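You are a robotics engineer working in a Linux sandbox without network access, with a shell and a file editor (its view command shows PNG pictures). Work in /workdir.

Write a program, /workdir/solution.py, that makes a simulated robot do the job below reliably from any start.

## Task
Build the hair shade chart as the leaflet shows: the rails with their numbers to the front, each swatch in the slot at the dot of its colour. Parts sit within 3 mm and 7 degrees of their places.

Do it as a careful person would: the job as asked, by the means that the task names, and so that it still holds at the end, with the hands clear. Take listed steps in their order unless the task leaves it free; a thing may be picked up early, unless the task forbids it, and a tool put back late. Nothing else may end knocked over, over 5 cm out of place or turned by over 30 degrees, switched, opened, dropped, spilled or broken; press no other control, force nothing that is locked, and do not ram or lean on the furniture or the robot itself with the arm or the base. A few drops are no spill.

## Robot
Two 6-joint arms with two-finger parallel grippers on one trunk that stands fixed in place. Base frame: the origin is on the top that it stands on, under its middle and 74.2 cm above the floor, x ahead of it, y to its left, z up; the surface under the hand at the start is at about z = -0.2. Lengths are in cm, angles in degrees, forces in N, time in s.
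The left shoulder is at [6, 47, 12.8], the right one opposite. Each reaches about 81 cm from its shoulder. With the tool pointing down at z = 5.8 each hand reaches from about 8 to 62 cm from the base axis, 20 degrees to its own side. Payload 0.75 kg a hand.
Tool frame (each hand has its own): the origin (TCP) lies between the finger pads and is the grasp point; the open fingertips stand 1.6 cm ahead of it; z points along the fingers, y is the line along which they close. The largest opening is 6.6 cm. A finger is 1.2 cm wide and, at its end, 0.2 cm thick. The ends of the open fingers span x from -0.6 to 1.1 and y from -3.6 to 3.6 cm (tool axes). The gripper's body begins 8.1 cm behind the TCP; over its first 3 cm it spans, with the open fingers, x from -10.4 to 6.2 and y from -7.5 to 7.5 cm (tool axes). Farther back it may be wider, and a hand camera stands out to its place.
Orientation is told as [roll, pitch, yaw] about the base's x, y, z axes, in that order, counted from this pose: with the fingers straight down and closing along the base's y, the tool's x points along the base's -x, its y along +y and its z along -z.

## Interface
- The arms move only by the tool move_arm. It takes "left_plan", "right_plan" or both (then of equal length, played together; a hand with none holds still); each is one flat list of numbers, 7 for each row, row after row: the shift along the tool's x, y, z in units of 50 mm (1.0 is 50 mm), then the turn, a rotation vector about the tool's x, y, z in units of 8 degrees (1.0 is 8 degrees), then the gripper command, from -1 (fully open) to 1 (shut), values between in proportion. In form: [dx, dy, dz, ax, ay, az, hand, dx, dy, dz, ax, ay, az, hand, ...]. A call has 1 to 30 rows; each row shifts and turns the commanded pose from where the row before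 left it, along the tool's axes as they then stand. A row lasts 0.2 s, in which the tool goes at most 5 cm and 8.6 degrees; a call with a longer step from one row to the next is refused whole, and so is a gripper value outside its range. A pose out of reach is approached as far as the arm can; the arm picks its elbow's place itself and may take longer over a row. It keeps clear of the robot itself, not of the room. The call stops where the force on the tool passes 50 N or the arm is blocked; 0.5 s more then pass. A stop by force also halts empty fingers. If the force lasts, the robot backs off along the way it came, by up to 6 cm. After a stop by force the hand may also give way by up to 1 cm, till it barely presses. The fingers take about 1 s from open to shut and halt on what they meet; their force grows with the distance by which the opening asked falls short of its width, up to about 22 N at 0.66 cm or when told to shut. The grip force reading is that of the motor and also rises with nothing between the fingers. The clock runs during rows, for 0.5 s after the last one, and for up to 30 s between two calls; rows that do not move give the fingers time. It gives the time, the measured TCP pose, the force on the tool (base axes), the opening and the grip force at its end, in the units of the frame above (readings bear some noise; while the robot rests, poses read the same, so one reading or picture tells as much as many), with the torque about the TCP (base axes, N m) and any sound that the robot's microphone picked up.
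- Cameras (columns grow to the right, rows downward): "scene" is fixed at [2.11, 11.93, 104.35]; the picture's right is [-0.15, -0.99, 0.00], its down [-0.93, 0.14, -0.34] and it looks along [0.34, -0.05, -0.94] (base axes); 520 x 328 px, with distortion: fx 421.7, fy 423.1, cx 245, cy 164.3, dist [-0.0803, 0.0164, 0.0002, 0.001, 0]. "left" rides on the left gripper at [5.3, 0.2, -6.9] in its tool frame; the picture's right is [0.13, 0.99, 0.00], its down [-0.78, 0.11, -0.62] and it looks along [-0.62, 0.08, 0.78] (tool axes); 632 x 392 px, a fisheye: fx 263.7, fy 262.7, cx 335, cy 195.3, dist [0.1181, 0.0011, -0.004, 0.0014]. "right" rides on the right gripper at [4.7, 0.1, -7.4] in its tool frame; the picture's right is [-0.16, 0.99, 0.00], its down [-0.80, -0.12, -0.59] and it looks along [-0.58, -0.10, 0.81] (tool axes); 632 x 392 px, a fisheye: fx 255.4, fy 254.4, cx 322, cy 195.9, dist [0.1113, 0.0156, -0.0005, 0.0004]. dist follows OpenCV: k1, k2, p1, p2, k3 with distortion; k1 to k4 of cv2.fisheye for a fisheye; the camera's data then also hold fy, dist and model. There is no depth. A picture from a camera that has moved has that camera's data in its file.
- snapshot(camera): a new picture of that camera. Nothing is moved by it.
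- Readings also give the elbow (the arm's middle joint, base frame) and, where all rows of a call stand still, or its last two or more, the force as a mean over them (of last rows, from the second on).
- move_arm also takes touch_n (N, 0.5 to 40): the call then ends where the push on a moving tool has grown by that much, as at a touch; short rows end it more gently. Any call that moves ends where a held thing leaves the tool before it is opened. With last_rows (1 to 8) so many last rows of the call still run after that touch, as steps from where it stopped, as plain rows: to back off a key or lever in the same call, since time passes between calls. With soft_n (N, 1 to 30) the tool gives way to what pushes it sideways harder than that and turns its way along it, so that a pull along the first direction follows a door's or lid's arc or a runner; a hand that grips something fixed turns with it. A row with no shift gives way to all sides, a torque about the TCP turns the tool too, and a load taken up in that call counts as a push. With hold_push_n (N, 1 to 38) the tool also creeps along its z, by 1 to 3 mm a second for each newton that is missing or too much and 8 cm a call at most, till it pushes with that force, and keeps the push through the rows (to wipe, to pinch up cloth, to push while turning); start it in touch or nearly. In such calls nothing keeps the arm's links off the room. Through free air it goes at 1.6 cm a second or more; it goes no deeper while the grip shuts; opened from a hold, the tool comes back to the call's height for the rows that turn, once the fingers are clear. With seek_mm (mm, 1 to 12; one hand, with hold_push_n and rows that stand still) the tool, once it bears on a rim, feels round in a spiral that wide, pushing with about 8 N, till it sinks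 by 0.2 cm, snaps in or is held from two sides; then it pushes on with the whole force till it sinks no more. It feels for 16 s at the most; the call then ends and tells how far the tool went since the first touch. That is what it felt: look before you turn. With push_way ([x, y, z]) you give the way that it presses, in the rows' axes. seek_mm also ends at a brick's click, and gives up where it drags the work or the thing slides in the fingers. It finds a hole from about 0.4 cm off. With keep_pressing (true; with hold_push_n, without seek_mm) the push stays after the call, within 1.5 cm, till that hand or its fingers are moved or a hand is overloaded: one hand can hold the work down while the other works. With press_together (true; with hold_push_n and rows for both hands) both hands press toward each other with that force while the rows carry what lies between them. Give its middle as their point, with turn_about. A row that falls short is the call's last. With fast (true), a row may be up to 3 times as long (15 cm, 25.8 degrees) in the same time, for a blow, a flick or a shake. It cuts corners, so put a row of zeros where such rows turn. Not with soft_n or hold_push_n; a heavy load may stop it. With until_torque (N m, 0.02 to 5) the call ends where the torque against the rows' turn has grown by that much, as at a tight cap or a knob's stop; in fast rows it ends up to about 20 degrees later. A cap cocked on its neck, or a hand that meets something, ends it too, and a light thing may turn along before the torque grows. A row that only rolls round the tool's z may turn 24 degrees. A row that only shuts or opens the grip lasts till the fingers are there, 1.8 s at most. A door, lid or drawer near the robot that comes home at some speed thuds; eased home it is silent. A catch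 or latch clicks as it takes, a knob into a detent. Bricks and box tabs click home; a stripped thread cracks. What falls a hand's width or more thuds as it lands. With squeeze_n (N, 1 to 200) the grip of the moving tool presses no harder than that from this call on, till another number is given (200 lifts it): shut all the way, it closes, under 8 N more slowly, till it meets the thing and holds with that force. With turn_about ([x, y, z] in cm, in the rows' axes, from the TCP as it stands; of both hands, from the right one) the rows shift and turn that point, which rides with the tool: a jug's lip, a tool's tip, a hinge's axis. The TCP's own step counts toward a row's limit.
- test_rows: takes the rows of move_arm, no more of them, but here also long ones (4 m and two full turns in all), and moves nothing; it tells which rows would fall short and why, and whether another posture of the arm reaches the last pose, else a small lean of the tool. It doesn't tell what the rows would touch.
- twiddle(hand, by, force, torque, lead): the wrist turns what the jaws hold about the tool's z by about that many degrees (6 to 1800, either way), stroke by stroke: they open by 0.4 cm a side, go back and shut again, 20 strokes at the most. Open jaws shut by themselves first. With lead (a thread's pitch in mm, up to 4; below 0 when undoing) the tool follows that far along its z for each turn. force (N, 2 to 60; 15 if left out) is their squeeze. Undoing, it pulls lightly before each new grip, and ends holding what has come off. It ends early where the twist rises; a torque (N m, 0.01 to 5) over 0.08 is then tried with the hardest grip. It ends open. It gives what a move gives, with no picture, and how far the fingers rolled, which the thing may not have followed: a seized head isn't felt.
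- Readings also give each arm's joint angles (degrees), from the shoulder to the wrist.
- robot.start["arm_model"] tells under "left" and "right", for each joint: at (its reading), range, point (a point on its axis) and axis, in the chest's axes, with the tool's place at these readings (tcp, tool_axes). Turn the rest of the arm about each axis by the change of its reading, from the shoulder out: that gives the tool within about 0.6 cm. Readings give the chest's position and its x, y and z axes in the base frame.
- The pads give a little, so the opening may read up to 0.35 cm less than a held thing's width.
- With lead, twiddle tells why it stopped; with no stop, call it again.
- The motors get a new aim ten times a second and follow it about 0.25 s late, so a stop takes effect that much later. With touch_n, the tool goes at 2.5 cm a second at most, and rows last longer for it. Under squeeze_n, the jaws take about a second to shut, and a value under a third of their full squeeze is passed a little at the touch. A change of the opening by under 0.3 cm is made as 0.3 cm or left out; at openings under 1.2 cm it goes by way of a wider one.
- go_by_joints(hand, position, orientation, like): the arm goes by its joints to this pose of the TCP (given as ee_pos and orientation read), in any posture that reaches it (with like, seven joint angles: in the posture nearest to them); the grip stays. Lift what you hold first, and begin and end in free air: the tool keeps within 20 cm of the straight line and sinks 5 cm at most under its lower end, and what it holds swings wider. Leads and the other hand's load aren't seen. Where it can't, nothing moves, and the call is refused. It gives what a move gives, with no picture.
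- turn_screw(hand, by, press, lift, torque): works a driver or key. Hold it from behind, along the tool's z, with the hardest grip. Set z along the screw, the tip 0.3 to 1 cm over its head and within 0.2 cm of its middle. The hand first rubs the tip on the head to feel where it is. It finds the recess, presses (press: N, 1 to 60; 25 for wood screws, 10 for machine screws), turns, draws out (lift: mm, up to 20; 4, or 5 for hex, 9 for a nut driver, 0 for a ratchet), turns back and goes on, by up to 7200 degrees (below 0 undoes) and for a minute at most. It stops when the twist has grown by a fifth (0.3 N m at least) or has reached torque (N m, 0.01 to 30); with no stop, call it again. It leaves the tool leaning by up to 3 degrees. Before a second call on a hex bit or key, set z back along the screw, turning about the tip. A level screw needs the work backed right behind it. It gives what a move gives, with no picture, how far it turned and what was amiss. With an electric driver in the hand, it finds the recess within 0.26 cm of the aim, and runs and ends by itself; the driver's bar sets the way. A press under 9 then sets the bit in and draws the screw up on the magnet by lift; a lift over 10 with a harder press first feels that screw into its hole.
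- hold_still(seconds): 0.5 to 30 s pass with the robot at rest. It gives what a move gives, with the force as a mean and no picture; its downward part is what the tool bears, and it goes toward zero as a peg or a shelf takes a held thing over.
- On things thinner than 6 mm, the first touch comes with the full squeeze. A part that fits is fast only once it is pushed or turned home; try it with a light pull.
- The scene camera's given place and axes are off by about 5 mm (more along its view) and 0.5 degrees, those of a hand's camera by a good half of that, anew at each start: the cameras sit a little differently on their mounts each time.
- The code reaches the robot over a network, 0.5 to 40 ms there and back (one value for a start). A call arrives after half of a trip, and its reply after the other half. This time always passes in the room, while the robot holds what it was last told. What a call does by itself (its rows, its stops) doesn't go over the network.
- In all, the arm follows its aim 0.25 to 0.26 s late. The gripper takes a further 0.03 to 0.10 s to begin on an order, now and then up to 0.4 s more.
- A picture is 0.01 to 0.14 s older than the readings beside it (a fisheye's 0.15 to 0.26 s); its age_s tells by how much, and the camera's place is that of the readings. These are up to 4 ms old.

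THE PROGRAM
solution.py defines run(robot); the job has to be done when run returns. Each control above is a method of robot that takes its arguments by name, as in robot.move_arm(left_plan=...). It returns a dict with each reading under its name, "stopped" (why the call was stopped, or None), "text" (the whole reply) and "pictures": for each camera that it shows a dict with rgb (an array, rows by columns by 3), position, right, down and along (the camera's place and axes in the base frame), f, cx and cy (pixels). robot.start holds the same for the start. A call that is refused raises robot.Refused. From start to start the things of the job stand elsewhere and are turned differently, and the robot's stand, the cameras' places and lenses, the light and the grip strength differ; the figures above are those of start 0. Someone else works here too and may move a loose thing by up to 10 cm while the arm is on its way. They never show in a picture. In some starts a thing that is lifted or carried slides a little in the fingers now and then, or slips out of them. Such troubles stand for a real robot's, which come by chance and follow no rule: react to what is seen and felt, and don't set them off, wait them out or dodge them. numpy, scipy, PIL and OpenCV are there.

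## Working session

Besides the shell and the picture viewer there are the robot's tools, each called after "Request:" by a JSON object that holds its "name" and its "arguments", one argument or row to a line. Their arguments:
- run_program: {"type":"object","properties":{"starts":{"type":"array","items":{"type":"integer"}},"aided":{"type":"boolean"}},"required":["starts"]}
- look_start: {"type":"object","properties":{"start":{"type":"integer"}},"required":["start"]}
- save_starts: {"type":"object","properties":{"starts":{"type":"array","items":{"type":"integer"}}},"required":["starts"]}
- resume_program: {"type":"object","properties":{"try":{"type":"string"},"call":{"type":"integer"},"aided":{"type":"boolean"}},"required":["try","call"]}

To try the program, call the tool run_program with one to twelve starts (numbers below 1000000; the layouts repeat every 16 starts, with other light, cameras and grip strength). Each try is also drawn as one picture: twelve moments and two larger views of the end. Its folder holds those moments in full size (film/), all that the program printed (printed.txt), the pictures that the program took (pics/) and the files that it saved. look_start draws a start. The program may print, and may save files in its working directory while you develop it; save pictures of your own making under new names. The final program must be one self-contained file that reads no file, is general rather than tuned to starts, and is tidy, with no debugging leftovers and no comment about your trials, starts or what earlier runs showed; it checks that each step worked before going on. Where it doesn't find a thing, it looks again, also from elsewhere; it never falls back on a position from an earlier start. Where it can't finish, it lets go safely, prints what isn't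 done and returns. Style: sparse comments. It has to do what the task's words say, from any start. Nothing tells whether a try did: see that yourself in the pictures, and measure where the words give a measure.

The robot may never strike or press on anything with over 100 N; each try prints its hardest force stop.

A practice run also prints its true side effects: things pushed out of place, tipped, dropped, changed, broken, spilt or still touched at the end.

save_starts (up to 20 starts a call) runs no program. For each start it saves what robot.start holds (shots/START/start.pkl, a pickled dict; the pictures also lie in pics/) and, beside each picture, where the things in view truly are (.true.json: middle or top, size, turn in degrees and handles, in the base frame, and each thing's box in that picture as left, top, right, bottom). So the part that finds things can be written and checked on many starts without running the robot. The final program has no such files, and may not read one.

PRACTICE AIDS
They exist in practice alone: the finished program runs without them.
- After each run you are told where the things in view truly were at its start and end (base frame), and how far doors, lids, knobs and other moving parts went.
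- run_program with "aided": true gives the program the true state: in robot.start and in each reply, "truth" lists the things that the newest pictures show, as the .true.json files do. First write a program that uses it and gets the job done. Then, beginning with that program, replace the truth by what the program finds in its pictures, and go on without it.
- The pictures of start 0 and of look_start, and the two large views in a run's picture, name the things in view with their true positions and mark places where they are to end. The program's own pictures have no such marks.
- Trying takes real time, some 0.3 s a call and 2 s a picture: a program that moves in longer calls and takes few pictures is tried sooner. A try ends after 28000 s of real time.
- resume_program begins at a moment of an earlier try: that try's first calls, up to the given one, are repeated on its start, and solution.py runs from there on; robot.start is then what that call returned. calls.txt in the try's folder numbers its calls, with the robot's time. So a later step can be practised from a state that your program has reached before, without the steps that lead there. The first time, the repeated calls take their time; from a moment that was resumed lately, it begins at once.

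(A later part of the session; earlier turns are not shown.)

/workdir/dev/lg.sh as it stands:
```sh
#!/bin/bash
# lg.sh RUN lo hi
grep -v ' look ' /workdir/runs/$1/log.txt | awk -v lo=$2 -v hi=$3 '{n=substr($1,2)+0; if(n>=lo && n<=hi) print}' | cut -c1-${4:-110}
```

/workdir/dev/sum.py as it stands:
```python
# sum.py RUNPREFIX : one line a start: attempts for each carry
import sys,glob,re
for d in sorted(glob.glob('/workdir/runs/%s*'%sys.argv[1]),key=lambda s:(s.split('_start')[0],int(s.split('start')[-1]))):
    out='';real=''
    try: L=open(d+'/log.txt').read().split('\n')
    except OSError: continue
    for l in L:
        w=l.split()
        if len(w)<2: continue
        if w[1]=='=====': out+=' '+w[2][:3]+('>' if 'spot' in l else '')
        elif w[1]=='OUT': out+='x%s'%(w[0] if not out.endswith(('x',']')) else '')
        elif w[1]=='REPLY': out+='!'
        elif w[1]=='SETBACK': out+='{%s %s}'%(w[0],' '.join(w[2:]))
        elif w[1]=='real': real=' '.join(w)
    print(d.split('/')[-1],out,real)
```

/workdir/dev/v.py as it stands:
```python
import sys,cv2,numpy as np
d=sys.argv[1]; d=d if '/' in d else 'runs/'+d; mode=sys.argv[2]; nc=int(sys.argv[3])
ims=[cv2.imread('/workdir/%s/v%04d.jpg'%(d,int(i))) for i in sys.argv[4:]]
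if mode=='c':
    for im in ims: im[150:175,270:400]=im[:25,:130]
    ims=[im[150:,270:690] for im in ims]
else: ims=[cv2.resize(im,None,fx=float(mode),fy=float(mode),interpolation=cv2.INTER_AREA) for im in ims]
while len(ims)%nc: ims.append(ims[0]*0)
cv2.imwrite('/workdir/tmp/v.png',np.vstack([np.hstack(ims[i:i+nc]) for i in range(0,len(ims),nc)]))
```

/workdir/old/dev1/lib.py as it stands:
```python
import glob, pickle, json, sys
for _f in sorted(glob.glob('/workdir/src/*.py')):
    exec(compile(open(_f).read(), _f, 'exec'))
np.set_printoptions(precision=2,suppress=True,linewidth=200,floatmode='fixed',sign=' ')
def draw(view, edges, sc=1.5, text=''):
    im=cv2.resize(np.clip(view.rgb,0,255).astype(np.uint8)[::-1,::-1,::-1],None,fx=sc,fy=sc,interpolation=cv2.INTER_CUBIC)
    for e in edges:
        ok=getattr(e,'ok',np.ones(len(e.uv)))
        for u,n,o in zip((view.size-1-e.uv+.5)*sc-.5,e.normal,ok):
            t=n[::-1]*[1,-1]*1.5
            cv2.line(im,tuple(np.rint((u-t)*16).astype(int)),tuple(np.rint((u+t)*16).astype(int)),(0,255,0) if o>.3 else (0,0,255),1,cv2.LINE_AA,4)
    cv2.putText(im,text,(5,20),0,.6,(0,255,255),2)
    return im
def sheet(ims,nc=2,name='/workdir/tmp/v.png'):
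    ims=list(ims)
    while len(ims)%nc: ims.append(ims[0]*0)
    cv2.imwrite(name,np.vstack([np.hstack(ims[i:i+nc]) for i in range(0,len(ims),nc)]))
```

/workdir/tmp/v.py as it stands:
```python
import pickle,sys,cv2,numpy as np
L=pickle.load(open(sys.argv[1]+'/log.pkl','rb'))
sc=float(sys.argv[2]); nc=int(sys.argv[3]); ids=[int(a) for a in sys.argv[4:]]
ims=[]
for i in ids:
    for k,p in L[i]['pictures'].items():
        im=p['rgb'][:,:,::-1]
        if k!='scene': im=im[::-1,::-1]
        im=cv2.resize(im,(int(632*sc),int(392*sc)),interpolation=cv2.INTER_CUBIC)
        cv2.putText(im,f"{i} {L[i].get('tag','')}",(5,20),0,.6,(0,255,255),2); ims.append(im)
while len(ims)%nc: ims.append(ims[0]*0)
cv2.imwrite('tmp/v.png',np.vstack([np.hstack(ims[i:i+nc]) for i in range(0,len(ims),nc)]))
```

Request:
{"name": "run_program", "arguments": {
  "starts": [100,101,102,103,104,105,106,107,108,109,110,111],
  "aided": true
}}

```text
start 100: the program ran to its end; ended at 1085 s after 509 calls; force stops 0; side effects: none; picture: runs/018_start100/film.png
truly, at the start (base frame, cm): header sign middle [37.0, 28.7, 5.4], turned 99.0 degrees; natural shade rail middle [31.5, 24.8, 1.2], turned -84.0 degrees; hair swatch middle [45.8, -34.7, 3.6], turned 99.0 degrees; hair swatch middle [29.5, -32.8, 3.6], turned -81.0 degrees; hair swatch middle [43.7, -21.5, 3.6], turned 99.0 degrees; hair swatch middle [28.1, -24.0, 3.6], turned -81.0 degrees; hair swatch middle [44.4, -25.9, 3.6], turned 101.0 degrees; warm shade rail middle [25.5, 25.3, 1.2], turned -81.0 degrees; hair swatch middle [35.3, -33.3, 3.6], turned 111.0 degrees; hair swatch middle [38.0, -35.9, 3.6], turned -81.0 degrees; hair swatch middle [28.8, -28.4, 3.6], turned -81.0 degrees; hair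 swatch middle [30.2, -37.2, 3.6], turned -81.0 degrees; hair swatch middle [35.2, -18.3, 3.6], turned 101.0 degrees; cool shade rail middle [19.0, 24.2, 1.2], turned -81.0 degrees; hair swatch middle [42.2, -30.7, 3.6], turned -75.0 degrees; hair swatch middle [27.4, -19.6, 3.6], turned -81.0 degrees
truly, at the end (base frame, cm): header sign middle [39.8, 0.3, 10.2], turned 99.0 degrees; natural shade rail middle [27.6, -1.6, 2.5], turned -81.0 degrees; hair swatch middle [26.7, 6.5, 5.4], turned 99.0 degrees; hair swatch middle [27.4, 2.5, 5.4], turned -81.0 degrees; hair swatch middle [28.0, -1.6, 5.4], turned 99.0 degrees; hair swatch middle [28.6, -5.6, 5.4], turned -81.0 degrees; hair swatch middle [29.3, -9.7, 5.4], turned 99.0 degrees; warm shade rail middle [32.2, -0.9, 4.3], turned -81.0 degrees; hair swatch middle [31.3, 7.3, 7.3], turned 99.0 degrees; hair swatch middle [31.9, 3.3, 7.3], turned -81.0 degrees; hair swatch middle [32.6, -0.8, 7.3], turned -81.0 degrees; hair swatch middle [33.2, -4.8, 7.3], turned -81.0 degrees; hair swatch middle [33.8, -8.9, 7.3], turned 99.0 degrees; cool shade rail middle [36.7, -0.1, 6.2], turned -81.0 degrees; hair swatch middle [35.8, 8.0, 9.1], turned -81.0 degrees; hair swatch middle [36.4, 4.0, 9.1], turned -81.0 degrees
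The chart is complete.

start 101: the program ran to its end; ended at 1149 s after 520 calls; force stops 0; side effects: none; picture: runs/018_start101/film.png
truly, at the start (base frame, cm): header sign middle [49.8, 32.1, 5.6], turned 85.0 degrees; natural shade rail middle [41.8, 31.1, 1.1], turned -93.0 degrees; hair swatch middle [40.0, -33.9, 3.8], turned -95.0 degrees; hair swatch middle [23.6, -27.6, 3.8], turned -95.0 degrees; hair swatch middle [33.4, -14.2, 3.8], turned -93.0 degrees; hair swatch middle [24.6, -18.1, 3.8], turned -95.0 degrees; hair swatch middle [41.3, -19.7, 3.8], turned 85.0 degrees; warm shade rail middle [35.0, 33.5, 1.1], turned -95.0 degrees; hair swatch middle [40.9, -24.5, 3.8], turned -95.0 degrees; hair swatch middle [38.2, -27.2, 3.8], turned -103.0 degrees; hair swatch middle [24.1, -22.9, 3.8], turned -95.0 degrees; hair swatch middle [23.2, -32.3, 3.8], turned -95.0 degrees; hair swatch middle [32.0, -28.4, 3.8], turned -101.0 degrees; cool shade rail middle [28.1, 34.2, 1.1], turned -95.0 degrees; hair swatch middle [33.0, -18.9, 3.8], turned -95.0 degrees; hair swatch middle [25.0, -13.4, 3.8], turned -95.0 degrees
truly, at the end (base frame, cm): header sign middle [43.7, 3.7, 10.8], turned 85.0 degrees; natural shade rail middle [30.0, 5.1, 2.5], turned -95.0 degrees; hair swatch middle [31.2, 13.8, 5.7], turned -95.0 degrees; hair swatch middle [30.8, 9.4, 5.7], turned -95.0 degrees; hair swatch middle [30.4, 5.1, 5.7], turned -95.0 degrees; hair swatch middle [30.0, 0.8, 5.7], turned -96.0 degrees; hair swatch middle [29.6, -3.6, 5.7], turned 85.0 degrees; warm shade rail middle [34.9, 4.7, 4.5], turned -95.0 degrees; hair swatch middle [36.1, 13.3, 7.6], turned -95.0 degrees; hair swatch middle [35.7, 9.0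, 7.6], turned -95.0 degrees; hair swatch middle [35.3, 4.6, 7.6], turned -95.0 degrees; hair swatch middle [34.9, 0.3, 7.6], turned -95.0 degrees; hair swatch middle [34.5, -4.1, 7.6], turned -95.0 degrees; cool shade rail middle [39.8, 4.2, 6.5], turned -95.0 degrees; hair swatch middle [41.0, 12.9, 9.6], turned -95.0 degrees; hair swatch middle [40.7, 8.5, 9.6], turned -95.0 degrees
The chart is complete.

start 102: the program ran to its end; ended at 1020 s after 472 calls; force stops 0; side effects: none; picture: runs/018_start102/film.png
truly, at the start (base frame, cm): header sign middle [46.6, 30.5, 5.4], turned 88.0 degrees; natural shade rail middle [39.1, 29.1, 1.2], turned -84.0 degrees; hair swatch middle [31.2, -31.7, 3.7], turned -115.0 degrees; hair swatch middle [25.5, -28.3, 3.7], turned -92.0 degrees; hair swatch middle [39.6, -18.0, 3.7], turned 107.0 degrees; hair swatch middle [25.7, -19.2, 3.7], turned -92.0 degrees; hair swatch middle [43.8, -27.9, 3.7], turned -106.0 degrees; warm shade rail middle [32.3, 30.9, 1.2], turned -92.0 degrees; hair swatch middle [38.6, -33.1, 3.7], turned 114.0 degrees; hair swatch middle [33.7, -24.0, 3.7], turned -92.0 degrees; hair swatch middle [25.6, -23.8, 3.7], turned -92.0 degrees; hair swatch middle [25.3, -32.9, 3.7], turned -92.0 degrees; hair swatch middle [33.6, -28.6, 3.7], turned -93.0 degrees; cool shade rail middle [25.6, 31.1, 1.2], turned -92.0 degrees; hair swatch middle [42.0, -15.1, 3.7], turned -94.0 degrees; hair swatch middle [25.8, -14.6, 3.7], turned -92.0 degrees
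truly, at the end (base frame, cm): header sign middle [42.5, 2.9, 10.4], turned 88.0 degrees; natural shade rail middle [29.3, 3.3, 2.5], turned -92.0 degrees; hair swatch middle [29.9, 11.7, 5.5], turned -92.0 degrees; hair swatch middle [29.8, 7.5, 5.5], turned -92.0 degrees; hair swatch middle [29.7, 3.3, 5.5], turned 88.0 degrees; hair swatch middle [29.6, -0.9, 5.5], turned -90.0 degrees; hair swatch middle [29.5, -5.1, 5.5], turned -91.0 degrees; warm shade rail middle [34.1, 3.2, 4.4], turned -92.0 degrees; hair swatch middle [34.7, 11.6, 7.4], turned 88.0 degrees; hair swatch middle [34.6, 7.4, 7.4], turned -92.0 degrees; hair swatch middle [34.5, 3.2, 7.4], turned -92.0 degrees; hair swatch middle [34.4, -1.0, 7.4], turned -92.0 degrees; hair swatch middle [34.2, -5.2, 7.4], turned -92.0 degrees; cool shade rail middle [38.8, 3.0, 6.3], turned -92.0 degrees; hair swatch middle [39.4, 11.5, 9.3], turned -92.0 degrees; hair swatch middle [39.3, 7.2, 9.3], turned -92.0 degrees
The chart is complete.

start 103: the program ran to its end; ended at 1052 s after 492 calls; force stops 0; side effects: none; picture: runs/018_start103/film.png
truly, at the start (base frame, cm): header sign middle [41.9, 24.8, 5.2], turned 95.0 degrees; natural shade rail middle [35.5, 23.5, 1.0], turned -84.0 degrees; hair swatch middle [42.7, -24.6, 3.5], turned 95.0 degrees; hair swatch middle [27.6, -34.8, 3.5], turned -85.0 degrees; hair swatch middle [42.3, -20.1, 3.5], turned 95.0 degrees; hair swatch middle [26.9, -25.9, 3.5], turned -85.0 degrees; hair swatch middle [46.1, -37.6, 3.5], turned 81.0 degrees; warm shade rail middle [27.5, 24.8, 1.0], turned -84.0 degrees; hair swatch middle [40.9, -28.1, 3.5], turned 95.0 degrees; hair swatch middle [35.9, -38.6, 3.5], turned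 -85.0 degrees; hair swatch middle [27.3, -30.4, 3.5], turned -85.0 degrees; hair swatch middle [28.0, -39.3, 3.5], turned -85.0 degrees; hair swatch middle [35.2, -29.7, 3.5], turned 88.0 degrees; cool shade rail middle [21.4, 23.1, 1.0], turned -85.0 degrees; hair swatch middle [34.4, -20.8, 3.5], turned -91.0 degrees; hair swatch middle [26.5, -21.4, 3.5], turned -85.0 degrees
truly, at the end (base frame, cm): header sign middle [40.7, -2.4, 10.0], turned 95.0 degrees; natural shade rail middle [28.1, -3.6, 2.3], turned -85.0 degrees; hair swatch middle [27.8, 4.7, 5.2], turned 95.0 degrees; hair swatch middle [28.1, 0.6, 5.2], turned -85.0 degrees; hair swatch middle [28.5, -3.5, 5.2], turned 94.0 degrees; hair swatch middle [28.8, -7.6, 5.2], turned -85.0 degrees; hair swatch middle [29.1, -11.7, 5.2], turned 95.0 degrees; warm shade rail middle [32.7, -3.1, 4.2], turned -85.0 degrees; hair swatch middle [32.4, 5.1, 7.1], turned 95.0 degrees; hair swatch middle [32.8, 1.0, 7.1], turned -85.0 degrees; hair swatch middle [33.1, -3.1, 7.1], turned -86.0 degrees; hair swatch middle [33.4, -7.2, 7.1], turned -85.0 degrees; hair swatch middle [33.8, -11.3, 7.1], turned 95.0 degrees; cool shade rail middle [37.4, -2.7, 6.0], turned -85.0 degrees; hair swatch middle [37.1, 5.5, 9.0], turned -85.0 degrees; hair swatch middle [37.4, 1.4, 9.0], turned -85.0 degrees
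natural rail: the natural rail is not where it was
The chart is complete.

start 104: the program did not end by itself; ended at 142 s after 70 calls; force stops 0; side effects: shade natural is still touched; picture: runs/018_start104/film.png
truly, at the start (base frame, cm): header sign middle [47.5, 28.2, 5.4], turned 84.0 degrees; natural shade rail middle [32.7, 29.8, 0.9], turned 84.0 degrees; hair swatch middle [28.6, -16.6, 3.6], turned -105.0 degrees; hair swatch middle [20.8, -31.0, 3.6], turned -96.0 degrees; hair swatch middle [29.6, -27.1, 3.6], turned 90.0 degrees; hair swatch middle [21.8, -21.5, 3.6], turned -96.0 degrees; hair swatch middle [26.9, -30.6, 3.6], turned -85.0 degrees; warm shade rail middle [39.5, 30.0, 0.9], turned 90.0 degrees; hair swatch middle [37.5, -32.7, 3.6], turned -96.0 degrees; hair swatch middle [28.6, -36.6, 3.6], turned -96.0 degrees; hair swatch middle [21.3, -26.2, 3.6], turned -96.0 degrees; hair swatch middle [20.3, -35.7, 3.6], turned -96.0 degrees; hair swatch middle [35.9, -27.0, 3.6], turned 76.0 degrees; cool shade rail middle [25.9, 30.5, 0.9], turned -96.0 degrees; hair swatch middle [37.0, -37.5, 3.6], turned -93.0 degrees; hair swatch middle [22.3, -16.8, 3.6], turned -96.0 degrees
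truly, at the end (base frame, cm): header sign middle [40.8, 0.0, 10.5], turned 84.0 degrees; natural shade rail middle [32.7, 29.8, 0.9], turned 84.0 degrees; hair swatch middle [28.6, -16.6, 3.6], turned -105.0 degrees; hair swatch middle [20.8, -31.0, 3.6], turned -96.0 degrees; hair swatch middle [29.6, -27.1, 3.6], turned 90.0 degrees; hair swatch middle [21.8, -21.5, 3.6], turned -96.0 degrees; hair swatch middle [26.9, -30.6, 3.6], turned -85.0 degrees; warm shade rail middle [39.5, 30.0, 0.9], turned 90.0 degrees; hair swatch middle [37.5, -32.7, 3.6], turned -96.0 degrees; hair swatch middle [28.6, -36.6, 3.6], turned -96.0 degrees; hair swatch middle [21.3, -26.2, 3.6], turned -96.0 degrees; hair swatch middle [35.9, -27.0, 3.6], turned 76.0 degrees; cool shade rail middle [25.9, 30.5, 0.9], turned -96.0 degrees; hair swatch middle [37.0, -37.5, 3.6], turned -93.0 degrees; hair swatch middle [22.3, -16.8, 3.6], turned -96.0 degrees; hair swatch middle [36.3, -22.8, 3.6], turned -99.0 degrees

start 105: the program ran to its end; ended at 1240 s after 535 calls; force stops 0; side effects: none; picture: runs/018_start105/film.png
truly, at the start (base frame, cm): header sign middle [48.7, 26.1, 5.6], turned 76.0 degrees; natural shade rail middle [34.8, 31.0, 1.2], turned 72.0 degrees; hair swatch middle [23.5, -25.3, 3.8], turned 76.0 degrees; hair swatch middle [14.3, -27.8, 3.8], turned -104.0 degrees; hair swatch middle [25.8, -16.3, 3.8], turned -104.0 degrees; hair swatch middle [16.6, -18.8, 3.8], turned -104.0 degrees; hair swatch middle [29.2, -36.4, 3.8], turned -101.0 degrees; warm shade rail middle [41.1, 28.1, 1.2], turned 76.0 degrees; hair swatch middle [31.5, -27.4, 3.8], turned -108.0 degrees; hair swatch middle [30.4, -31.9, 3.8], turned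 76.0 degrees; hair swatch middle [15.5, -23.3, 3.8], turned -104.0 degrees; hair swatch middle [13.2, -32.4, 3.8], turned -104.0 degrees; hair swatch middle [21.2, -34.4, 3.8], turned -104.0 degrees; cool shade rail middle [27.9, 31.4, 1.2], turned -104.0 degrees; hair swatch middle [32.7, -22.9, 3.8], turned -102.0 degrees; hair swatch middle [17.8, -14.2, 3.8], turned -104.0 degrees
truly, at the end (base frame, cm): header sign middle [38.2, -0.4, 10.7], turned 76.0 degrees; natural shade rail middle [25.4, 3.0, 2.6], turned -104.0 degrees; hair swatch middle [27.8, 11.2, 5.6], turned 76.0 degrees; hair swatch middle [26.8, 7.1, 5.6], turned -103.0 degrees; hair swatch middle [25.8, 2.9, 5.6], turned -104.0 degrees; hair swatch middle [24.7, -1.3, 5.6], turned -104.0 degrees; hair swatch middle [23.7, -5.4, 5.6], turned -104.0 degrees; warm shade rail middle [30.0, 1.7, 4.5], turned -104.0 degrees; hair swatch middle [32.5, 9.9, 7.6], turned -104.0 degrees; hair swatch middle [31.5, 5.8, 7.6], turned 76.0 degrees; hair swatch middle [30.4, 1.6, 7.6], turned -104.0 degrees; hair swatch middle [29.3, -2.5, 7.6], turned -104.0 degrees; hair swatch middle [28.3, -6.7, 7.6], turned -104.0 degrees; cool shade rail middle [34.8, 0.6, 6.5], turned -105.0 degrees; hair swatch middle [37.4, 8.8, 9.5], turned -104.0 degrees; hair swatch middle [36.3, 4.6, 9.5], turned -105.0 degrees
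teal swatch: it does not go in
green swatch: the pink swatch is not where it was
The chart is complete.

start 106: the program ran to its end; ended at 1370 s after 625 calls; force stops 0; side effects: none; picture: runs/018_start106/film.png
truly, at the start (base frame, cm): header sign middle [48.3, 29.6, 5.2], turned 80.0 degrees; natural shade rail middle [41.0, 29.2, 0.8], turned 73.0 degrees; hair swatch middle [35.1, -24.9, 3.4], turned 74.0 degrees; hair swatch middle [18.0, -26.6, 3.4], turned -100.0 degrees; hair swatch middle [27.8, -18.9, 3.4], turned 85.0 degrees; hair swatch middle [19.6, -17.4, 3.4], turned -100.0 degrees; hair swatch middle [35.9, -20.3, 3.4], turned -107.0 degrees; warm shade rail middle [34.7, 33.2, 0.8], turned 83.0 degrees; hair swatch middle [36.7, -15.7, 3.4], turned 80.0 degrees; hair swatch middle [33.4, -34.1, 3.4], turned 80.0 degrees; hair swatch middle [18.8, -22.0, 3.4], turned -100.0 degrees; hair swatch middle [17.2, -31.2, 3.4], turned -100.0 degrees; hair swatch middle [26.1, -28.0, 3.4], turned -100.0 degrees; cool shade rail middle [27.2, 33.4, 0.8], turned -100.0 degrees; hair swatch middle [34.3, -29.5, 3.4], turned -100.0 degrees; hair swatch middle [20.5, -12.8, 3.4], turned -100.0 degrees
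truly, at the end (base frame, cm): header sign middle [39.8, 2.5, 10.2], turned 80.0 degrees; natural shade rail middle [26.7, 4.7, 2.2], turned -100.0 degrees; hair swatch middle [28.6, 13.1, 5.2], turned 80.0 degrees; hair swatch middle [27.8, 8.9, 5.2], turned -100.0 degrees; hair swatch middle [27.1, 4.6, 5.2], turned 80.0 degrees; hair swatch middle [26.4, 0.5, 5.2], turned -100.0 degrees; hair swatch middle [25.6, -3.8, 5.2], turned -100.0 degrees; warm shade rail middle [31.5, 4.0, 4.1], turned -100.0 degrees; hair swatch middle [33.4, 12.3, 7.2], turned 81.0 degrees; hair swatch middle [32.7, 8.1, 7.2], turned 80.0 degrees; hair swatch middle [31.9, 3.9, 7.2], turned -100.0 degrees; hair swatch middle [31.2, -0.3, 7.2], turned -100.0 degrees; hair swatch middle [30.4, -4.5, 7.2], turned -100.0 degrees; cool shade rail middle [36.3, 3.1, 6.0], turned -100.0 degrees; hair swatch middle [20.1, 3.7, 3.4], turned -101.0 degrees; hair swatch middle [37.5, 7.3, 9.1], turned -100.0 degrees
purple swatch: it does not go in
purple swatch: it does not go in
purple swatch: the purple swatch is not where it was
purple swatch: the purple swatch is not where it was
purple swatch: the purple swatch is not where it was
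purple swatch: the purple swatch is not where it was
Not in place: purple swatch

start 107: the program ran to its end; ended at 1868 s after 851 calls; force stops 0; side effects: none; picture: runs/018_start107/film.png
truly, at the start (base frame, cm): header sign middle [50.4, 25.8, 6.1], turned 81.0 degrees; natural shade rail middle [36.3, 28.5, 1.6], turned 78.0 degrees; hair swatch middle [27.1, -27.6, 4.2], turned 81.0 degrees; hair swatch middle [20.5, -31.3, 4.2], turned -99.0 degrees; hair swatch middle [28.0, -37.3, 4.2], turned 80.0 degrees; hair swatch middle [22.1, -22.0, 4.2], turned -99.0 degrees; hair swatch middle [28.0, -22.2, 4.2], turned 77.0 degrees; warm shade rail middle [42.5, 26.1, 1.6], turned 72.0 degrees; hair swatch middle [38.5, -24.7, 4.2], turned -106.0 degrees; hair swatch middle [37.1, -19.6, 4.2], turned 88.0 degrees; hair swatch middle [21.3, -26.6, 4.2], turned -99.0 degrees; hair swatch middle [19.8, -35.9, 4.2], turned -99.0 degrees; hair swatch middle [31.1, -18.7, 4.2], turned -94.0 degrees; cool shade rail middle [29.1, 29.3, 1.6], turned -99.0 degrees; hair swatch middle [33.8, -38.9, 4.2], turned 89.0 degrees; hair swatch middle [22.9, -17.4, 4.2], turned -99.0 degrees
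truly, at the end (base frame, cm): header sign middle [41.9, -1.7, 11.2], turned 80.0 degrees; natural shade rail middle [35.4, 32.6, 1.6], turned -99.0 degrees; hair swatch middle [27.1, -27.6, 4.2], turned 81.0 degrees; hair swatch middle [20.5, -31.3, 4.2], turned -99.0 degrees; hair swatch middle [28.0, -37.3, 4.2], turned 80.0 degrees; hair swatch middle [22.1, -22.0, 4.2], turned -99.0 degrees; hair swatch middle [28.0, -22.2, 4.2], turned 77.0 degrees; warm shade rail middle [33.8, -0.2, 5.0], turned -100.0 degrees; hair swatch middle [35.7, 8.2, 8.1], turned -100.0 degrees; hair swatch middle [35.0, 3.9, 8.1], turned 80.0 degrees; hair swatch middle [34.2, -0.3, 8.1], turned -100.0 degrees; hair swatch middle [33.5, -4.6, 8.1], turned -100.0 degrees; hair swatch middle [32.8, -8.8, 8.1], turned -100.0 degrees; cool shade rail middle [38.7, -1.0, 6.9], turned -100.0 degrees; hair swatch middle [40.5, 7.4, 10.0], turned 80.0 degrees; hair swatch middle [39.8, 3.1, 10.0], turned -100.0 degrees
natural rail: it does not go in
natural rail: it does not go in
natural rail: it does not go in
natural rail: it does not go in
natural rail: it does not go in
natural rail: it does not go in
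natural rail: it does not go in
Not in place: natural rail, black swatch, brown swatch, gold swatch, beige swatch, white swatch

start 108: the program ran to its end; ended at 1228 s after 552 calls; force stops 0; side effects: none; picture: runs/018_start108/film.png
truly, at the start (base frame, cm): header sign middle [39.4, 27.9, 5.5], turned 100.0 degrees; natural shade rail middle [25.2, 25.5, 1.2], turned 100.0 degrees; hair swatch middle [44.7, -22.5, 3.7], turned -84.0 degrees; hair swatch middle [30.2, -34.4, 3.7], turned -80.0 degrees; hair swatch middle [41.6, -18.0, 3.7], turned 85.0 degrees; hair swatch middle [28.7, -25.3, 3.7], turned -80.0 degrees; hair swatch middle [47.1, -36.1, 3.7], turned 100.0 degrees; warm shade rail middle [30.9, 27.5, 1.2], turned 102.0 degrees; hair swatch middle [37.5, -28.4, 3.7], turned -80.0 degrees; hair swatch middle [35.9, -19.4, 3.7], turned 96.0 degrees; hair swatch middle [29.4, -29.8, 3.7], turned -80.0 degrees; hair swatch middle [31.0, -38.9, 3.7], turned -80.0 degrees; hair swatch middle [38.3, -33.0, 3.7], turned -80.0 degrees; cool shade rail middle [18.6, 24.3, 1.2], turned -80.0 degrees; hair swatch middle [43.4, -27.6, 3.7], turned -67.0 degrees; hair swatch middle [27.9, -20.8, 3.7], turned -80.0 degrees
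truly, at the end (base frame, cm): header sign middle [40.6, 0.0, 10.5], turned -80.0 degrees; natural shade rail middle [27.7, -2.3, 2.5], turned -80.0 degrees; hair swatch middle [26.7, 6.1, 5.5], turned -80.0 degrees; hair swatch middle [27.4, 1.9, 5.5], turned -80.0 degrees; hair swatch middle [28.1, -2.2, 5.5], turned 99.0 degrees; hair swatch middle [28.8, -6.4, 5.5], turned -81.0 degrees; hair swatch middle [29.6, -10.6, 5.5], turned 100.0 degrees; warm shade rail middle [32.5, -1.4, 4.4], turned -80.0 degrees; hair swatch middle [31.4, 7.0, 7.4], turned -80.0 degrees; hair swatch middle [32.1, 2.8, 7.4], turned 100.0 degrees; hair swatch middle [32.8, -1.3, 7.4], turned -80.0 degrees; hair swatch middle [33.6, -5.5, 7.4], turned -80.0 degrees; hair swatch middle [34.3, -9.6, 7.4], turned -80.0 degrees; cool shade rail middle [37.3, -0.6, 6.3], turned -80.0 degrees; hair swatch middle [36.2, 7.8, 9.4], turned -80.0 degrees; hair swatch middle [37.0, 3.6, 9.4], turned -80.0 degrees
cool rail: it slipped from the fingers
purple swatch: the black swatch is not where it was
green swatch: it does not go in
The chart is complete.

start 109: the program ran to its end; ended at 1238 s after 555 calls; force stops 0; side effects: none; picture: runs/018_start109/film.png
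truly, at the start (base frame, cm): header sign middle [44.3, 32.2, 5.1], turned 96.0 degrees; natural shade rail middle [37.5, 32.4, 0.8], turned 89.0 degrees; hair swatch middle [37.8, -14.6, 3.3], turned -84.0 degrees; hair swatch middle [31.2, -29.1, 3.3], turned -84.0 degrees; hair swatch middle [43.7, -14.5, 3.3], turned 106.0 degrees; hair swatch middle [30.2, -20.0, 3.3], turned -84.0 degrees; hair swatch middle [39.3, -28.2, 3.3], turned -84.0 degrees; warm shade rail middle [29.8, 32.9, 0.8], turned 102.0 degrees; hair swatch middle [37.6, -32.9, 3.3], turned -85.0 degrees; hair swatch middle [44.5, -19.9, 3.3], turned 93.0 degrees; hair swatch middle [30.7, -24.6, 3.3], turned -84.0 degrees; hair swatch middle [31.7, -33.7, 3.3], turned -84.0 degrees; hair swatch middle [47.3, -27.4, 3.3], turned 96.0 degrees; cool shade rail middle [23.4, 30.0, 0.8], turned -84.0 degrees; hair swatch middle [46.8, -22.8, 3.3], turned 102.0 degrees; hair swatch middle [29.7, -15.4, 3.3], turned -84.0 degrees
truly, at the end (base frame, cm): header sign middle [43.5, 4.3, 10.1], turned 96.0 degrees; natural shade rail middle [30.8, 2.9, 2.1], turned -84.0 degrees; hair swatch middle [30.3, 11.3, 5.2], turned -84.0 degrees; hair swatch middle [30.8, 7.1, 5.2], turned -83.0 degrees; hair swatch middle [31.2, 3.0, 5.2], turned 97.0 degrees; hair swatch middle [31.7, -1.2, 5.2], turned -84.0 degrees; hair swatch middle [32.1, -5.4, 5.2], turned -84.0 degrees; warm shade rail middle [35.6, 3.5, 4.1], turned -84.0 degrees; hair swatch middle [35.1, 11.9, 7.1], turned -84.0 degrees; hair swatch middle [35.5, 7.7, 7.1], turned 96.0 degrees; hair swatch middle [36.0, 3.5, 7.1], turned -84.0 degrees; hair swatch middle [36.4, -0.6, 7.1], turned -84.0 degrees; hair swatch middle [36.9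, -4.8, 7.1], turned 96.0 degrees; cool shade rail middle [40.3, 4.0, 6.0], turned -84.0 degrees; hair swatch middle [39.8, 12.4, 9.0], turned 96.0 degrees; hair swatch middle [40.2, 8.2, 9.0], turned -84.0 degrees
The chart is complete.

start 110: the program did not end by itself; ended at 332 s after 151 calls; force stops 0; side effects: none; picture: runs/018_start110/film.png
truly, at the start (base frame, cm): header sign middle [51.9, 29.8, 5.5], turned 83.0 degrees; natural shade rail middle [45.4, 30.2, 1.2], turned -90.0 degrees; hair swatch middle [42.1, -24.5, 3.7], turned 83.0 degrees; hair swatch middle [25.4, -27.2, 3.7], turned -97.0 degrees; hair swatch middle [40.5, -15.4, 3.7], turned 90.0 degrees; hair swatch middle [26.5, -18.0, 3.7], turned -97.0 degrees; hair swatch middle [38.8, -33.3, 3.7], turned 96.0 degrees; warm shade rail middle [37.7, 30.6, 1.2], turned -97.0 degrees; hair swatch middle [34.0, -23.6, 3.7], turned -100.0 degrees; hair swatch middle [34.5, -19.0, 3.7], turned 80.0 degrees; hair swatch middle [25.9, -22.6, 3.7], turned -97.0 degrees; hair swatch middle [24.9, -31.7, 3.7], turned -97.0 degrees; hair swatch middle [35.1, -14.4, 3.7], turned 83.0 degrees; cool shade rail middle [31.0, 32.3, 1.2], turned -97.0 degrees; hair swatch middle [30.9, -32.7, 3.7], turned -99.0 degrees; hair swatch middle [27.0, -13.5, 3.7], turned -97.0 degrees
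truly, at the end (base frame, cm): header sign middle [51.9, 1.4, 2.4], turned 81.0 degrees; natural shade rail middle [45.5, 30.2, 1.2], turned -90.0 degrees; hair swatch middle [42.1, -24.5, 3.7], turned 83.0 degrees; hair swatch middle [25.4, -27.2, 3.7], turned -97.0 degrees; hair swatch middle [40.5, -15.4, 3.7], turned 90.0 degrees; hair swatch middle [26.5, -18.0, 3.7], turned -97.0 degrees; hair swatch middle [38.8, -33.3, 3.7], turned 96.0 degrees; warm shade rail middle [37.7, 30.5, 1.2], turned -97.0 degrees; hair swatch middle [34.0, -23.6, 3.7], turned -100.0 degrees; hair swatch middle [34.6, -19.0, 3.7], turned 80.0 degrees; hair swatch middle [25.9, -22.6, 3.7], turned -97.0 degrees; hair swatch middle [24.9, -31.7, 3.7], turned -97.0 degrees; hair swatch middle [35.1, -14.4, 3.7], turned 83.0 degrees; cool shade rail middle [31.0, 32.2, 1.2], turned -97.0 degrees; hair swatch middle [31.0, -32.7, 3.7], turned -99.0 degrees; hair swatch middle [27.0, -13.5, 3.7], turned -97.0 degrees
header sign: the header sign is not where it was

start 111: the program did not end by itself; ended at 203 s after 91 calls; force stops 0; side effects: shade card is still touched; picture: runs/018_start111/film.png
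truly, at the start (base frame, cm): header sign middle [40.0, 27.7, 6.0], turned 98.0 degrees; natural shade rail middle [33.2, 27.0, 1.6], turned 104.0 degrees; hair swatch middle [44.1, -23.4, 4.2], turned 98.0 degrees; hair swatch middle [29.2, -35.1, 4.2], turned -82.0 degrees; hair swatch middle [45.5, -32.6, 4.2], turned -83.0 degrees; hair swatch middle [27.8, -25.8, 4.2], turned -82.0 degrees; hair swatch middle [36.6, -29.2, 4.2], turned -82.0 degrees; warm shade rail middle [24.5, 27.1, 1.6], turned 98.0 degrees; hair swatch middle [35.9, -38.7, 4.2], turned 107.0 degrees; hair swatch middle [39.4, -33.1, 4.2], turned -70.0 degrees; hair swatch middle [28.5, -30.5, 4.2], turned -82.0 degrees; hair swatch middle [29.9, -39.7, 4.2], turned -82.0 degrees; hair swatch middle [46.2, -37.2, 4.2], turned -78.0 degrees; cool shade rail middle [18.9, 24.6, 1.6], turned -82.0 degrees; hair swatch middle [44.8, -28.0, 4.2], turned 98.0 degrees; hair swatch middle [27.1, -21.2, 4.2], turned -82.0 degrees
truly, at the end (base frame, cm): header sign middle [40.7, -1.2, 12.7], turned 98.0 degrees; natural shade rail middle [33.2, 27.0, 1.6], turned 104.0 degrees; hair swatch middle [44.1, -23.4, 4.2], turned 98.0 degrees; hair swatch middle [29.2, -35.1, 4.2], turned -82.0 degrees; hair swatch middle [45.5, -32.6, 4.2], turned -83.0 degrees; hair swatch middle [27.8, -25.9, 4.2], turned -82.0 degrees; hair swatch middle [36.6, -29.2, 4.2], turned -82.0 degrees; warm shade rail middle [24.5, 27.1, 1.6], turned 98.0 degrees; hair swatch middle [35.9, -38.7, 4.2], turned 107.0 degrees; hair swatch middle [39.4, -33.1, 4.2], turned -70.0 degrees; hair swatch middle [28.5, -30.5, 4.2], turned -82.0 degrees; hair swatch middle [29.9, -39.7, 4.2], turned -82.0 degrees; hair swatch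 middle [46.2, -37.2, 4.2], turned -78.0 degrees; cool shade rail middle [18.9, 24.6, 1.6], turned -82.0 degrees; hair swatch middle [44.8, -28.0, 4.2], turned 98.0 degrees; hair swatch middle [27.1, -21.3, 4.2], turned -82.0 degrees
header sign: the warm rail is not where it was
```

```bash
cd /workdir; sed -i 's/t.mounted=near(rest,t.home())/t.mounted=near(t.shape,rest,t.home())/' dev/smoke.py; for s in 104 110 111; do echo == $s; ls runs/018_start$s | grep -v "^v0" | tr '\n' ' '; cat runs/018_start$s/printed.txt; tail -2 runs/018_start$s/calls.txt | cut -c1-150; tail -3 runs/018_start$s/log.txt | cut -c1-170; stat -c %y runs/018_start$s/log.txt; done; dmesg 2>/dev/null | grep -i -E "oom|killed" | tail -5 | cut -c1-220; free -m; python3 dev/sum.py 018 | cut -c1-600
```

```text
== 104
calls.txt film film.png log.txt pics printed.txt solution.py w31.pkl w62.pkl 69 141.9 s move_arm
70 142.2 s snapshot
[66]   go [-0.03  0.03  0.06] [0.4, -0.2, 0.9]
[67]   go [-0.04 -0.01 -0.10] [0.9, -0.2, 1.3]
[68]   go [-0.11  0.02 -0.03] [-0.2, 0.8, 0.5]
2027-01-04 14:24:30.518229035 +0000
== 110
calls.txt film film.png log.txt pics printed.txt solution.py w31.pkl w82.pkl w90.pkl header sign: the header sign is not where it was
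150 331.6 s move_arm
151 331.9 s snapshot
[143] look left stand 0.85
[147] look right stand 0.87
[149] look right stand 0.94
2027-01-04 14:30:49.061632819 +0000
== 111
calls.txt film film.png log.txt pics printed.txt solution.py w31.pkl w38.pkl w50.pkl header sign: the warm rail is not where it was
90 202.8 s snapshot
91 203.3 s snapshot
[87]   air  [-0.03  0.66  0.41] [-0.03  0.62  1.75] [4.5, -6.6, 1.2]
[89]   push [ 0.12  0.18 -0.76] [ 0.19  0.12  0.80] [3.1, -4.1, 0.5] [0.33, 0.14, 0.01]
[90] look right stand 0.76 header 0.87/75
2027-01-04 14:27:53.906613719 +0000
               total        used        free      shared  buff/cache   available
Mem:            3984         355        3646          13         213        3628
Swap:              0           0           0
018_start100  heax[54] nat war coox[140] pur> pur blu tea gre gre red orax[313] yelx[338]x pin cre bla bro gol bei whi [509] real 1951 cpu 94
018_start101  hea natx[80] war coo pur> pur blu tea gre gre red> red orax[327] yel pin cre bla bro gol bei whi [520] real 2053 cpu 96
018_start102  hea nat war coo pur> pur blu tea gre gre red ora yel pin cre bla bro gol bei whi [472] real 1896 cpu 83
018_start103  hea nat{[73] natural rail: the natural rail is not where it was} nat war coox[150]x pur blu tea gre gre red ora yel pin cre bla bro gol bei whi [492] real 1821 cpu 93
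018_start104  hea nat 
018_start105  hea nat war coo purx[148]x blu teax[202]xxxx{[230] teal swatch: it does not go in} tea gre{[257] green swatch: the pink swatch is not where it was} gre gre red ora yel pin cre bla brox[448] gol beix[492] whi [535] real 2122 cpu 91
018_start106  heax[54] nat war coo pur> purx[188]xxxx{[215] purple swatch: it does not go in} purx[228]xxxx{[255] purple swatch: it does not go in} pur{[259] purple swatch: the purple swatch is not where it was} pur{[279] purple swatch: the purple swatch is not where it was} pur{[299] purple swatch: the purple swatch is not where it was} pur{[319] purple swatch: the purple swatch is not where it was} blu tea gre gre red ora yel pin cre bla bro gol bei whi{[625] Not in place: purple swatch} [625] real 2176 cpu 99
018_start107  hea natx[91]xxxx{[139] natural rail: it does not go in} natx[158]xxxx{[213] natural rail: it does not go in} natx[229]xxxx{[271] natural rail: it does not go in} natx[288]xxxx{[336] natural rail: it does not go in} natx[353]xxxx{[402] natural rail: it does not go in} natx[420]xxxx{[468] natural rail: it does not go in} natx[487]xxxx{[533] natural rail: it does not go in} war coox[576] blu> blu pur> pur tea gre gre red ora yel pin cre{[851] Not in place: natural rail, black swatch, brown swatch, gold swatch, beige swatch, white swatch} [851] real 2987 cpu 123
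018_start108  hea nat war coo!{[124] cool rail: it slipped from the fingers} coox[150] pur{[174] purple swatch: the black swatch is not where it was} pur blu tea grex[259]xxxx{[286] green swatch: it does not go in} grex[301] gre red ora yel pin cre blax[442]xx bro gol bei whi [552] real 2077 cpu 96
018_start109  hea nat war coo tea> tea blu> blu pur> purx[258] grex[289]xxx gre red ora yel pin cre bla bro gol bei whi [555] real 2082 cpu 102
018_start110  heax[55] hea{[90] header sign: the header sign is not where it was} 
018_start111  hea{[38] header sign: the warm rail is not where it was} heax[81] 
```

```bash
cd /workdir && grep -h "===== header" runs/018_start110/log.txt | head -1; bash dev/lg.sh 018_start107 66 108 160; grep -h "===== nat" runs/018_start107/log.txt | cut -c1-120
```

```text
[31] ===== header sign left c0.8 [0.0, 0.0, 8.7] w0.5 sp2.0 lean 25 cam 1 roll 0 
[67]   go [ 0.10  0.00 -0.28] [-4.2, 5.0, -1.4]
[69] placed header HOME 0.31 [ 0.14  0.25  0.02  0.01 -3.46 -0.52] alt 0.79 [ 1.10  0.36  0.10] st [ 0.06 -0.00 -0.01]
[69] ===== natural rail left c-0.5 [-1.1, 0.0, 0.8] w1.7 sp0.8 lean 0 cam 1 roll 0 
[73]   go [ 0.05 -0.01 -0.04] [2.5, -1.1, -0.7]
[74]   go [-0.04  0.03  0.02] [0.6, -0.4, 1.3]
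[75]   go [-0.01 -0.06 -0.02] [-0.4, 0.0, 0.6]
[78]   go [-0.11  0.00 -0.20] [-0.4, 0.3, -2.9]
[79] watch 1.63 0.55 [ 0.01 -0.05  0.05  0.27 -0.19  0.13]
[82]   air  [-0.28 -0.05  1.22] [-0.19 -0.09  2.46] [-0.5, -0.2, -1.3]
[83] watch 1.63 0.61 [ 0.01 -0.05  0.04  0.23 -0.40  0.25]
[84]   air  [ 0.14  0.10  0.58] [ 0.17  0.07  1.77] [-1.9, 3.4, -1.9]
[85]   air  [-0.17  0.05  0.06] [-0.14  0.01  1.42] [-0.5, 1.2, -2.1]
[86]   air  [ 0.17 -0.05  0.26] [ 0.12 -0.07  1.35] [0.4, -2.4, -4.5]
[87]   air  [-0.22  0.09  0.27] [-0.27  0.05  1.59] [2.2, -3.5, -3.0]
[88]   push [ 0.37 -0.03 -0.45] [ 0.33 -0.06  0.63] [0.2, 0.1, -0.7] [-0.07, 0.04, -0.04]
[89] watch 1.63 0.64 [-0.00 -0.04  0.04  0.02 -0.27 -0.02]
[90]   push [ 0.43 -0.05 -0.21] [ 0.57 -0.05 -0.43] [2.3, -6.7, 0.8] [0.39, -0.07, -0.07]
[91] watch 1.63 0.60 [ 0.00 -0.04  0.02  1.49 -0.57 -0.23]
[91] OUT
[92]   air  [ 0.17 -0.15  1.63] [ 0.24 -0.17  2.67] [-2.7, 5.2, -1.8]
[93] watch 1.63 0.62 [ 0.00 -0.03  0.04  2.30 -0.63  0.03]
[94]   air  [ 0.05  0.03  0.61] [ 0.02 -0.00  1.90] [2.4, -5.4, -1.4]
[96]   push [-0.17  0.03 -0.83] [-0.03 -0.01  0.48] [0.3, -1.1, -1.3] [-0.03, 0.04, -0.05]
[97] watch 1.63 0.62 [ 0.01 -0.03  0.05  2.35 -0.74  0.16]
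[98]   push [-0.02 -0.04 -0.59] [ 0.06 -0.04 -0.73] [1.0, -3.6, 1.0] [0.34, -0.16, 0.03]
[99] watch 1.63 0.63 [ 0.02 -0.01  0.02  5.42 -1.66  0.21]
[99] OUT
[100]   air  [-0.05  0.08  1.21] [-0.03  0.05  2.39] [-1.9, 4.4, -3.0]
[101] watch 1.63 0.59 [ 0.02 -0.00  0.04  6.05 -1.81  0.25]
[102]   air  [ 0.02 -0.07  0.66] [ 0.05 -0.10  1.93] [0.1, -1.2, -0.9]
[104]   push [-0.03 -0.04 -0.69] [-0.04 -0.06  0.42] [0.4, -0.7, -1.7] [-0.07, 0.03, -0.01]
[105] watch 1.63 0.62 [ 0.02 -0.01  0.03  5.59 -1.81  0.15]
[106]   push [ 0.01 -0.13 -0.53] [ 0.02 -0.13 -0.73] [2.0, -3.5, -1.6] [0.14, -0.07, -0.01]
[107] watch 1.63 0.60 [ 0.01  0.03  0.08  9.70 -1.80  0.21]
[107] OUT
[108]   air  [ 0.11  0.06  1.01] [-0.01  0.03  2.20] [1.4, -5.1, -2.8]
[69] ===== natural rail left c-0.5 [-1.1, 0.0, 0.8] w1.7 sp0.8 lean 0 cam 1 roll 0 
[139] ===== natural rail left c-0.5 [-1.1, 0.0, 0.8] w1.7 sp0.8 lean 0 cam 1 roll 0 
[213] ===== natural rail left c-0.5 [-1.1, 0.0, 0.8] w1.7 sp0.8 lean 0 cam 1 roll 0 
[271] ===== natural rail left c-0.5 [-1.1, 0.0, 0.8] w1.7 sp0.8 lean 0 cam 1 roll 0 
[336] ===== natural rail left c-0.5 [-1.1, 0.0, 0.8] w1.7 sp0.8 lean 0 cam 1 roll 0 
[402] ===== natural rail left c-0.5 [-1.1, 0.0, 0.8] w1.7 sp0.8 lean 0 cam 1 roll 0 
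[468] ===== natural rail left c-0.5 [-1.1, 0.0, 0.8] w1.7 sp0.8 lean 0 cam 1 roll 0 
```

```bash
cd /workdir && bash dev/lg.sh 018_start106 170 200 160; grep -h -E "=====.*purple|FOUND|placed purple" runs/018_start106/log.txt | cut -c1-130; grep -E "^\[(259|279)\] look" runs/018_start106/log.txt | cut -c1-200; python3 dev/v.py 018_start106 c 3 $(grep -E "^\[(17[4-9]|18[0-9]|259|279)\] look" runs/018_start106/log.txt | sed 's/\[\([0-9]*\)\].*/\1/' | head -6)
```

```text
[171]   go [-0.12 -0.19 -0.12] [0.4, -0.2, -2.3]
[173] placed purple AWAY 0.79 [-0.06 -0.05  0.07  0.38  0.20 -0.14] alt 0.74 [-0.01 -0.17  0.39] st [ 0.05  0.07 -0.04]
[173] ===== purple swatch left c1.7 [0.0, 0.0, 4.6] w1.2 sp1.0 lean 10 cam 1 roll 7 
[178]   go [-0.07 -0.08  0.04] [-0.1, 0.6, 0.7]
[179]   go [-0.04 -0.02 -0.01] [-0.3, -0.8, 0.1]
[180]   go [-0.03 -0.03  0.04] [0.2, -0.6, 0.6]
[183]   go [ 0.03 -0.06 -0.07] [-0.1, -0.4, -2.1]
[184] watch 1.14 0.79 [ 0.04  0.18  0.05 -0.01 -1.35  0.98]
[185]   air  [ 0.48 -0.29  1.44] [-2.2, 1.9, -1.0]
[186] watch 1.14 0.77 [ 0.04  0.25  0.14 -0.35 -1.63  0.89]
[187]   air  [ 0.22 -0.20  0.50] [0.4, 0.1, 0.4]
[188]   push [ 0.16 -0.11  0.08] [-3.0, 4.2, 6.5] [0.06, 0.06, 0.03]
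[188] OUT
[189]   air  [ 0.35 -0.39  1.38] [-3.0, 1.5, -0.3]
[190] watch 1.14 0.73 [ 0.04  0.26  0.14 -0.18 -1.30  0.73]
[191]   air  [ 0.26 -0.30  0.47] [-0.1, -0.4, 1.2]
[192]   push [ 0.06 -0.11  0.08] [-2.6, 3.3, 6.1] [-0.03, 0.04, -0.02]
[192] OUT
[193]   air  [ 0.36 -0.32  1.53] [-1.9, 2.2, -1.3]
[194] watch 1.14 0.76 [ 0.04  0.31  0.22 -0.65 -1.21  0.50]
[195]   air  [ 0.31 -0.32  0.49] [0.6, 0.0, 1.5]
[196]   push [ 0.01 -0.23  0.15] [-4.3, 4.8, 7.3] [0.17, 0.09, 0.04]
[196] OUT
[197]   air  [ 0.39 -0.35  1.39] [-2.5, 1.6, -1.3]
[198] watch 1.14 0.79 [ 0.04  0.35  0.26 -0.67 -1.23  0.47]
[199]   air  [ 0.28 -0.31  0.54] [-0.3, -0.9, 1.9]
[200]   push [ 0.06 -0.17  0.18] [-4.5, 5.8, 7.1] [0.12, 0.05, -0.02]
[200] OUT
[152] ===== purple swatch right c4.2 [0.0, 0.0, 2.1] w1.2 sp1.0 lean 10 cam 1 roll 0 spot [-11.50  -2.00   0.00] tilt 0
[173] placed purple AWAY 0.79 [-0.06 -0.05  0.07  0.38  0.20 -0.14] alt 0.74 [-0.01 -0.17  0.39] st [ 0.05  0.07 -0.04]
[173] ===== purple swatch left c1.7 [0.0, 0.0, 4.6] w1.2 sp1.0 lean 10 cam 1 roll 7 
[215] placed purple AWAY 0.77 [-0.21 -0.12  0.09 -0.16  0.51 -1.23] alt 0.76 [-0.18 -0.04  0.38] st [ 0.07  0.04 -0.06]
[215] ===== purple swatch left c1.7 [0.0, 0.0, 4.6] w1.2 sp1.0 lean 10 cam 1 roll 7 
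[255] placed purple AWAY 0.67 [-0.03 -0.12  0.31 -0.87  0.34  0.34] alt 0.73 [-0.01 -0.07  0.49] st [ 0.08  0.04 -0.06]
[255] ===== purple swatch left c1.7 [0.0, 0.0, 4.6] w1.2 sp1.0 lean 10 cam 1 roll 7 
[272] FOUND [-11.51  -2.24  -0.01  -0.17   0.01  -1.22]
[272] ===== purple swatch left c1.7 [0.0, 0.0, 4.6] w1.2 sp1.0 lean 10 cam 1 roll 7 
[292] FOUND [-11.52  -2.26  -0.01  -0.14   0.01  -1.42]
[292] ===== purple swatch left c1.7 [0.0, 0.0, 4.6] w1.2 sp1.0 lean 10 cam 1 roll 7 
[312] FOUND [-11.53  -2.26  -0.00  -0.04  -0.00  -1.54]
[312] ===== purple swatch left c1.7 [0.0, 0.0, 4.6] w1.2 sp1.0 lean 10 cam 1 roll 7 
[332] FOUND [-11.52  -2.26  -0.00  -0.04  -0.02  -1.51]
```

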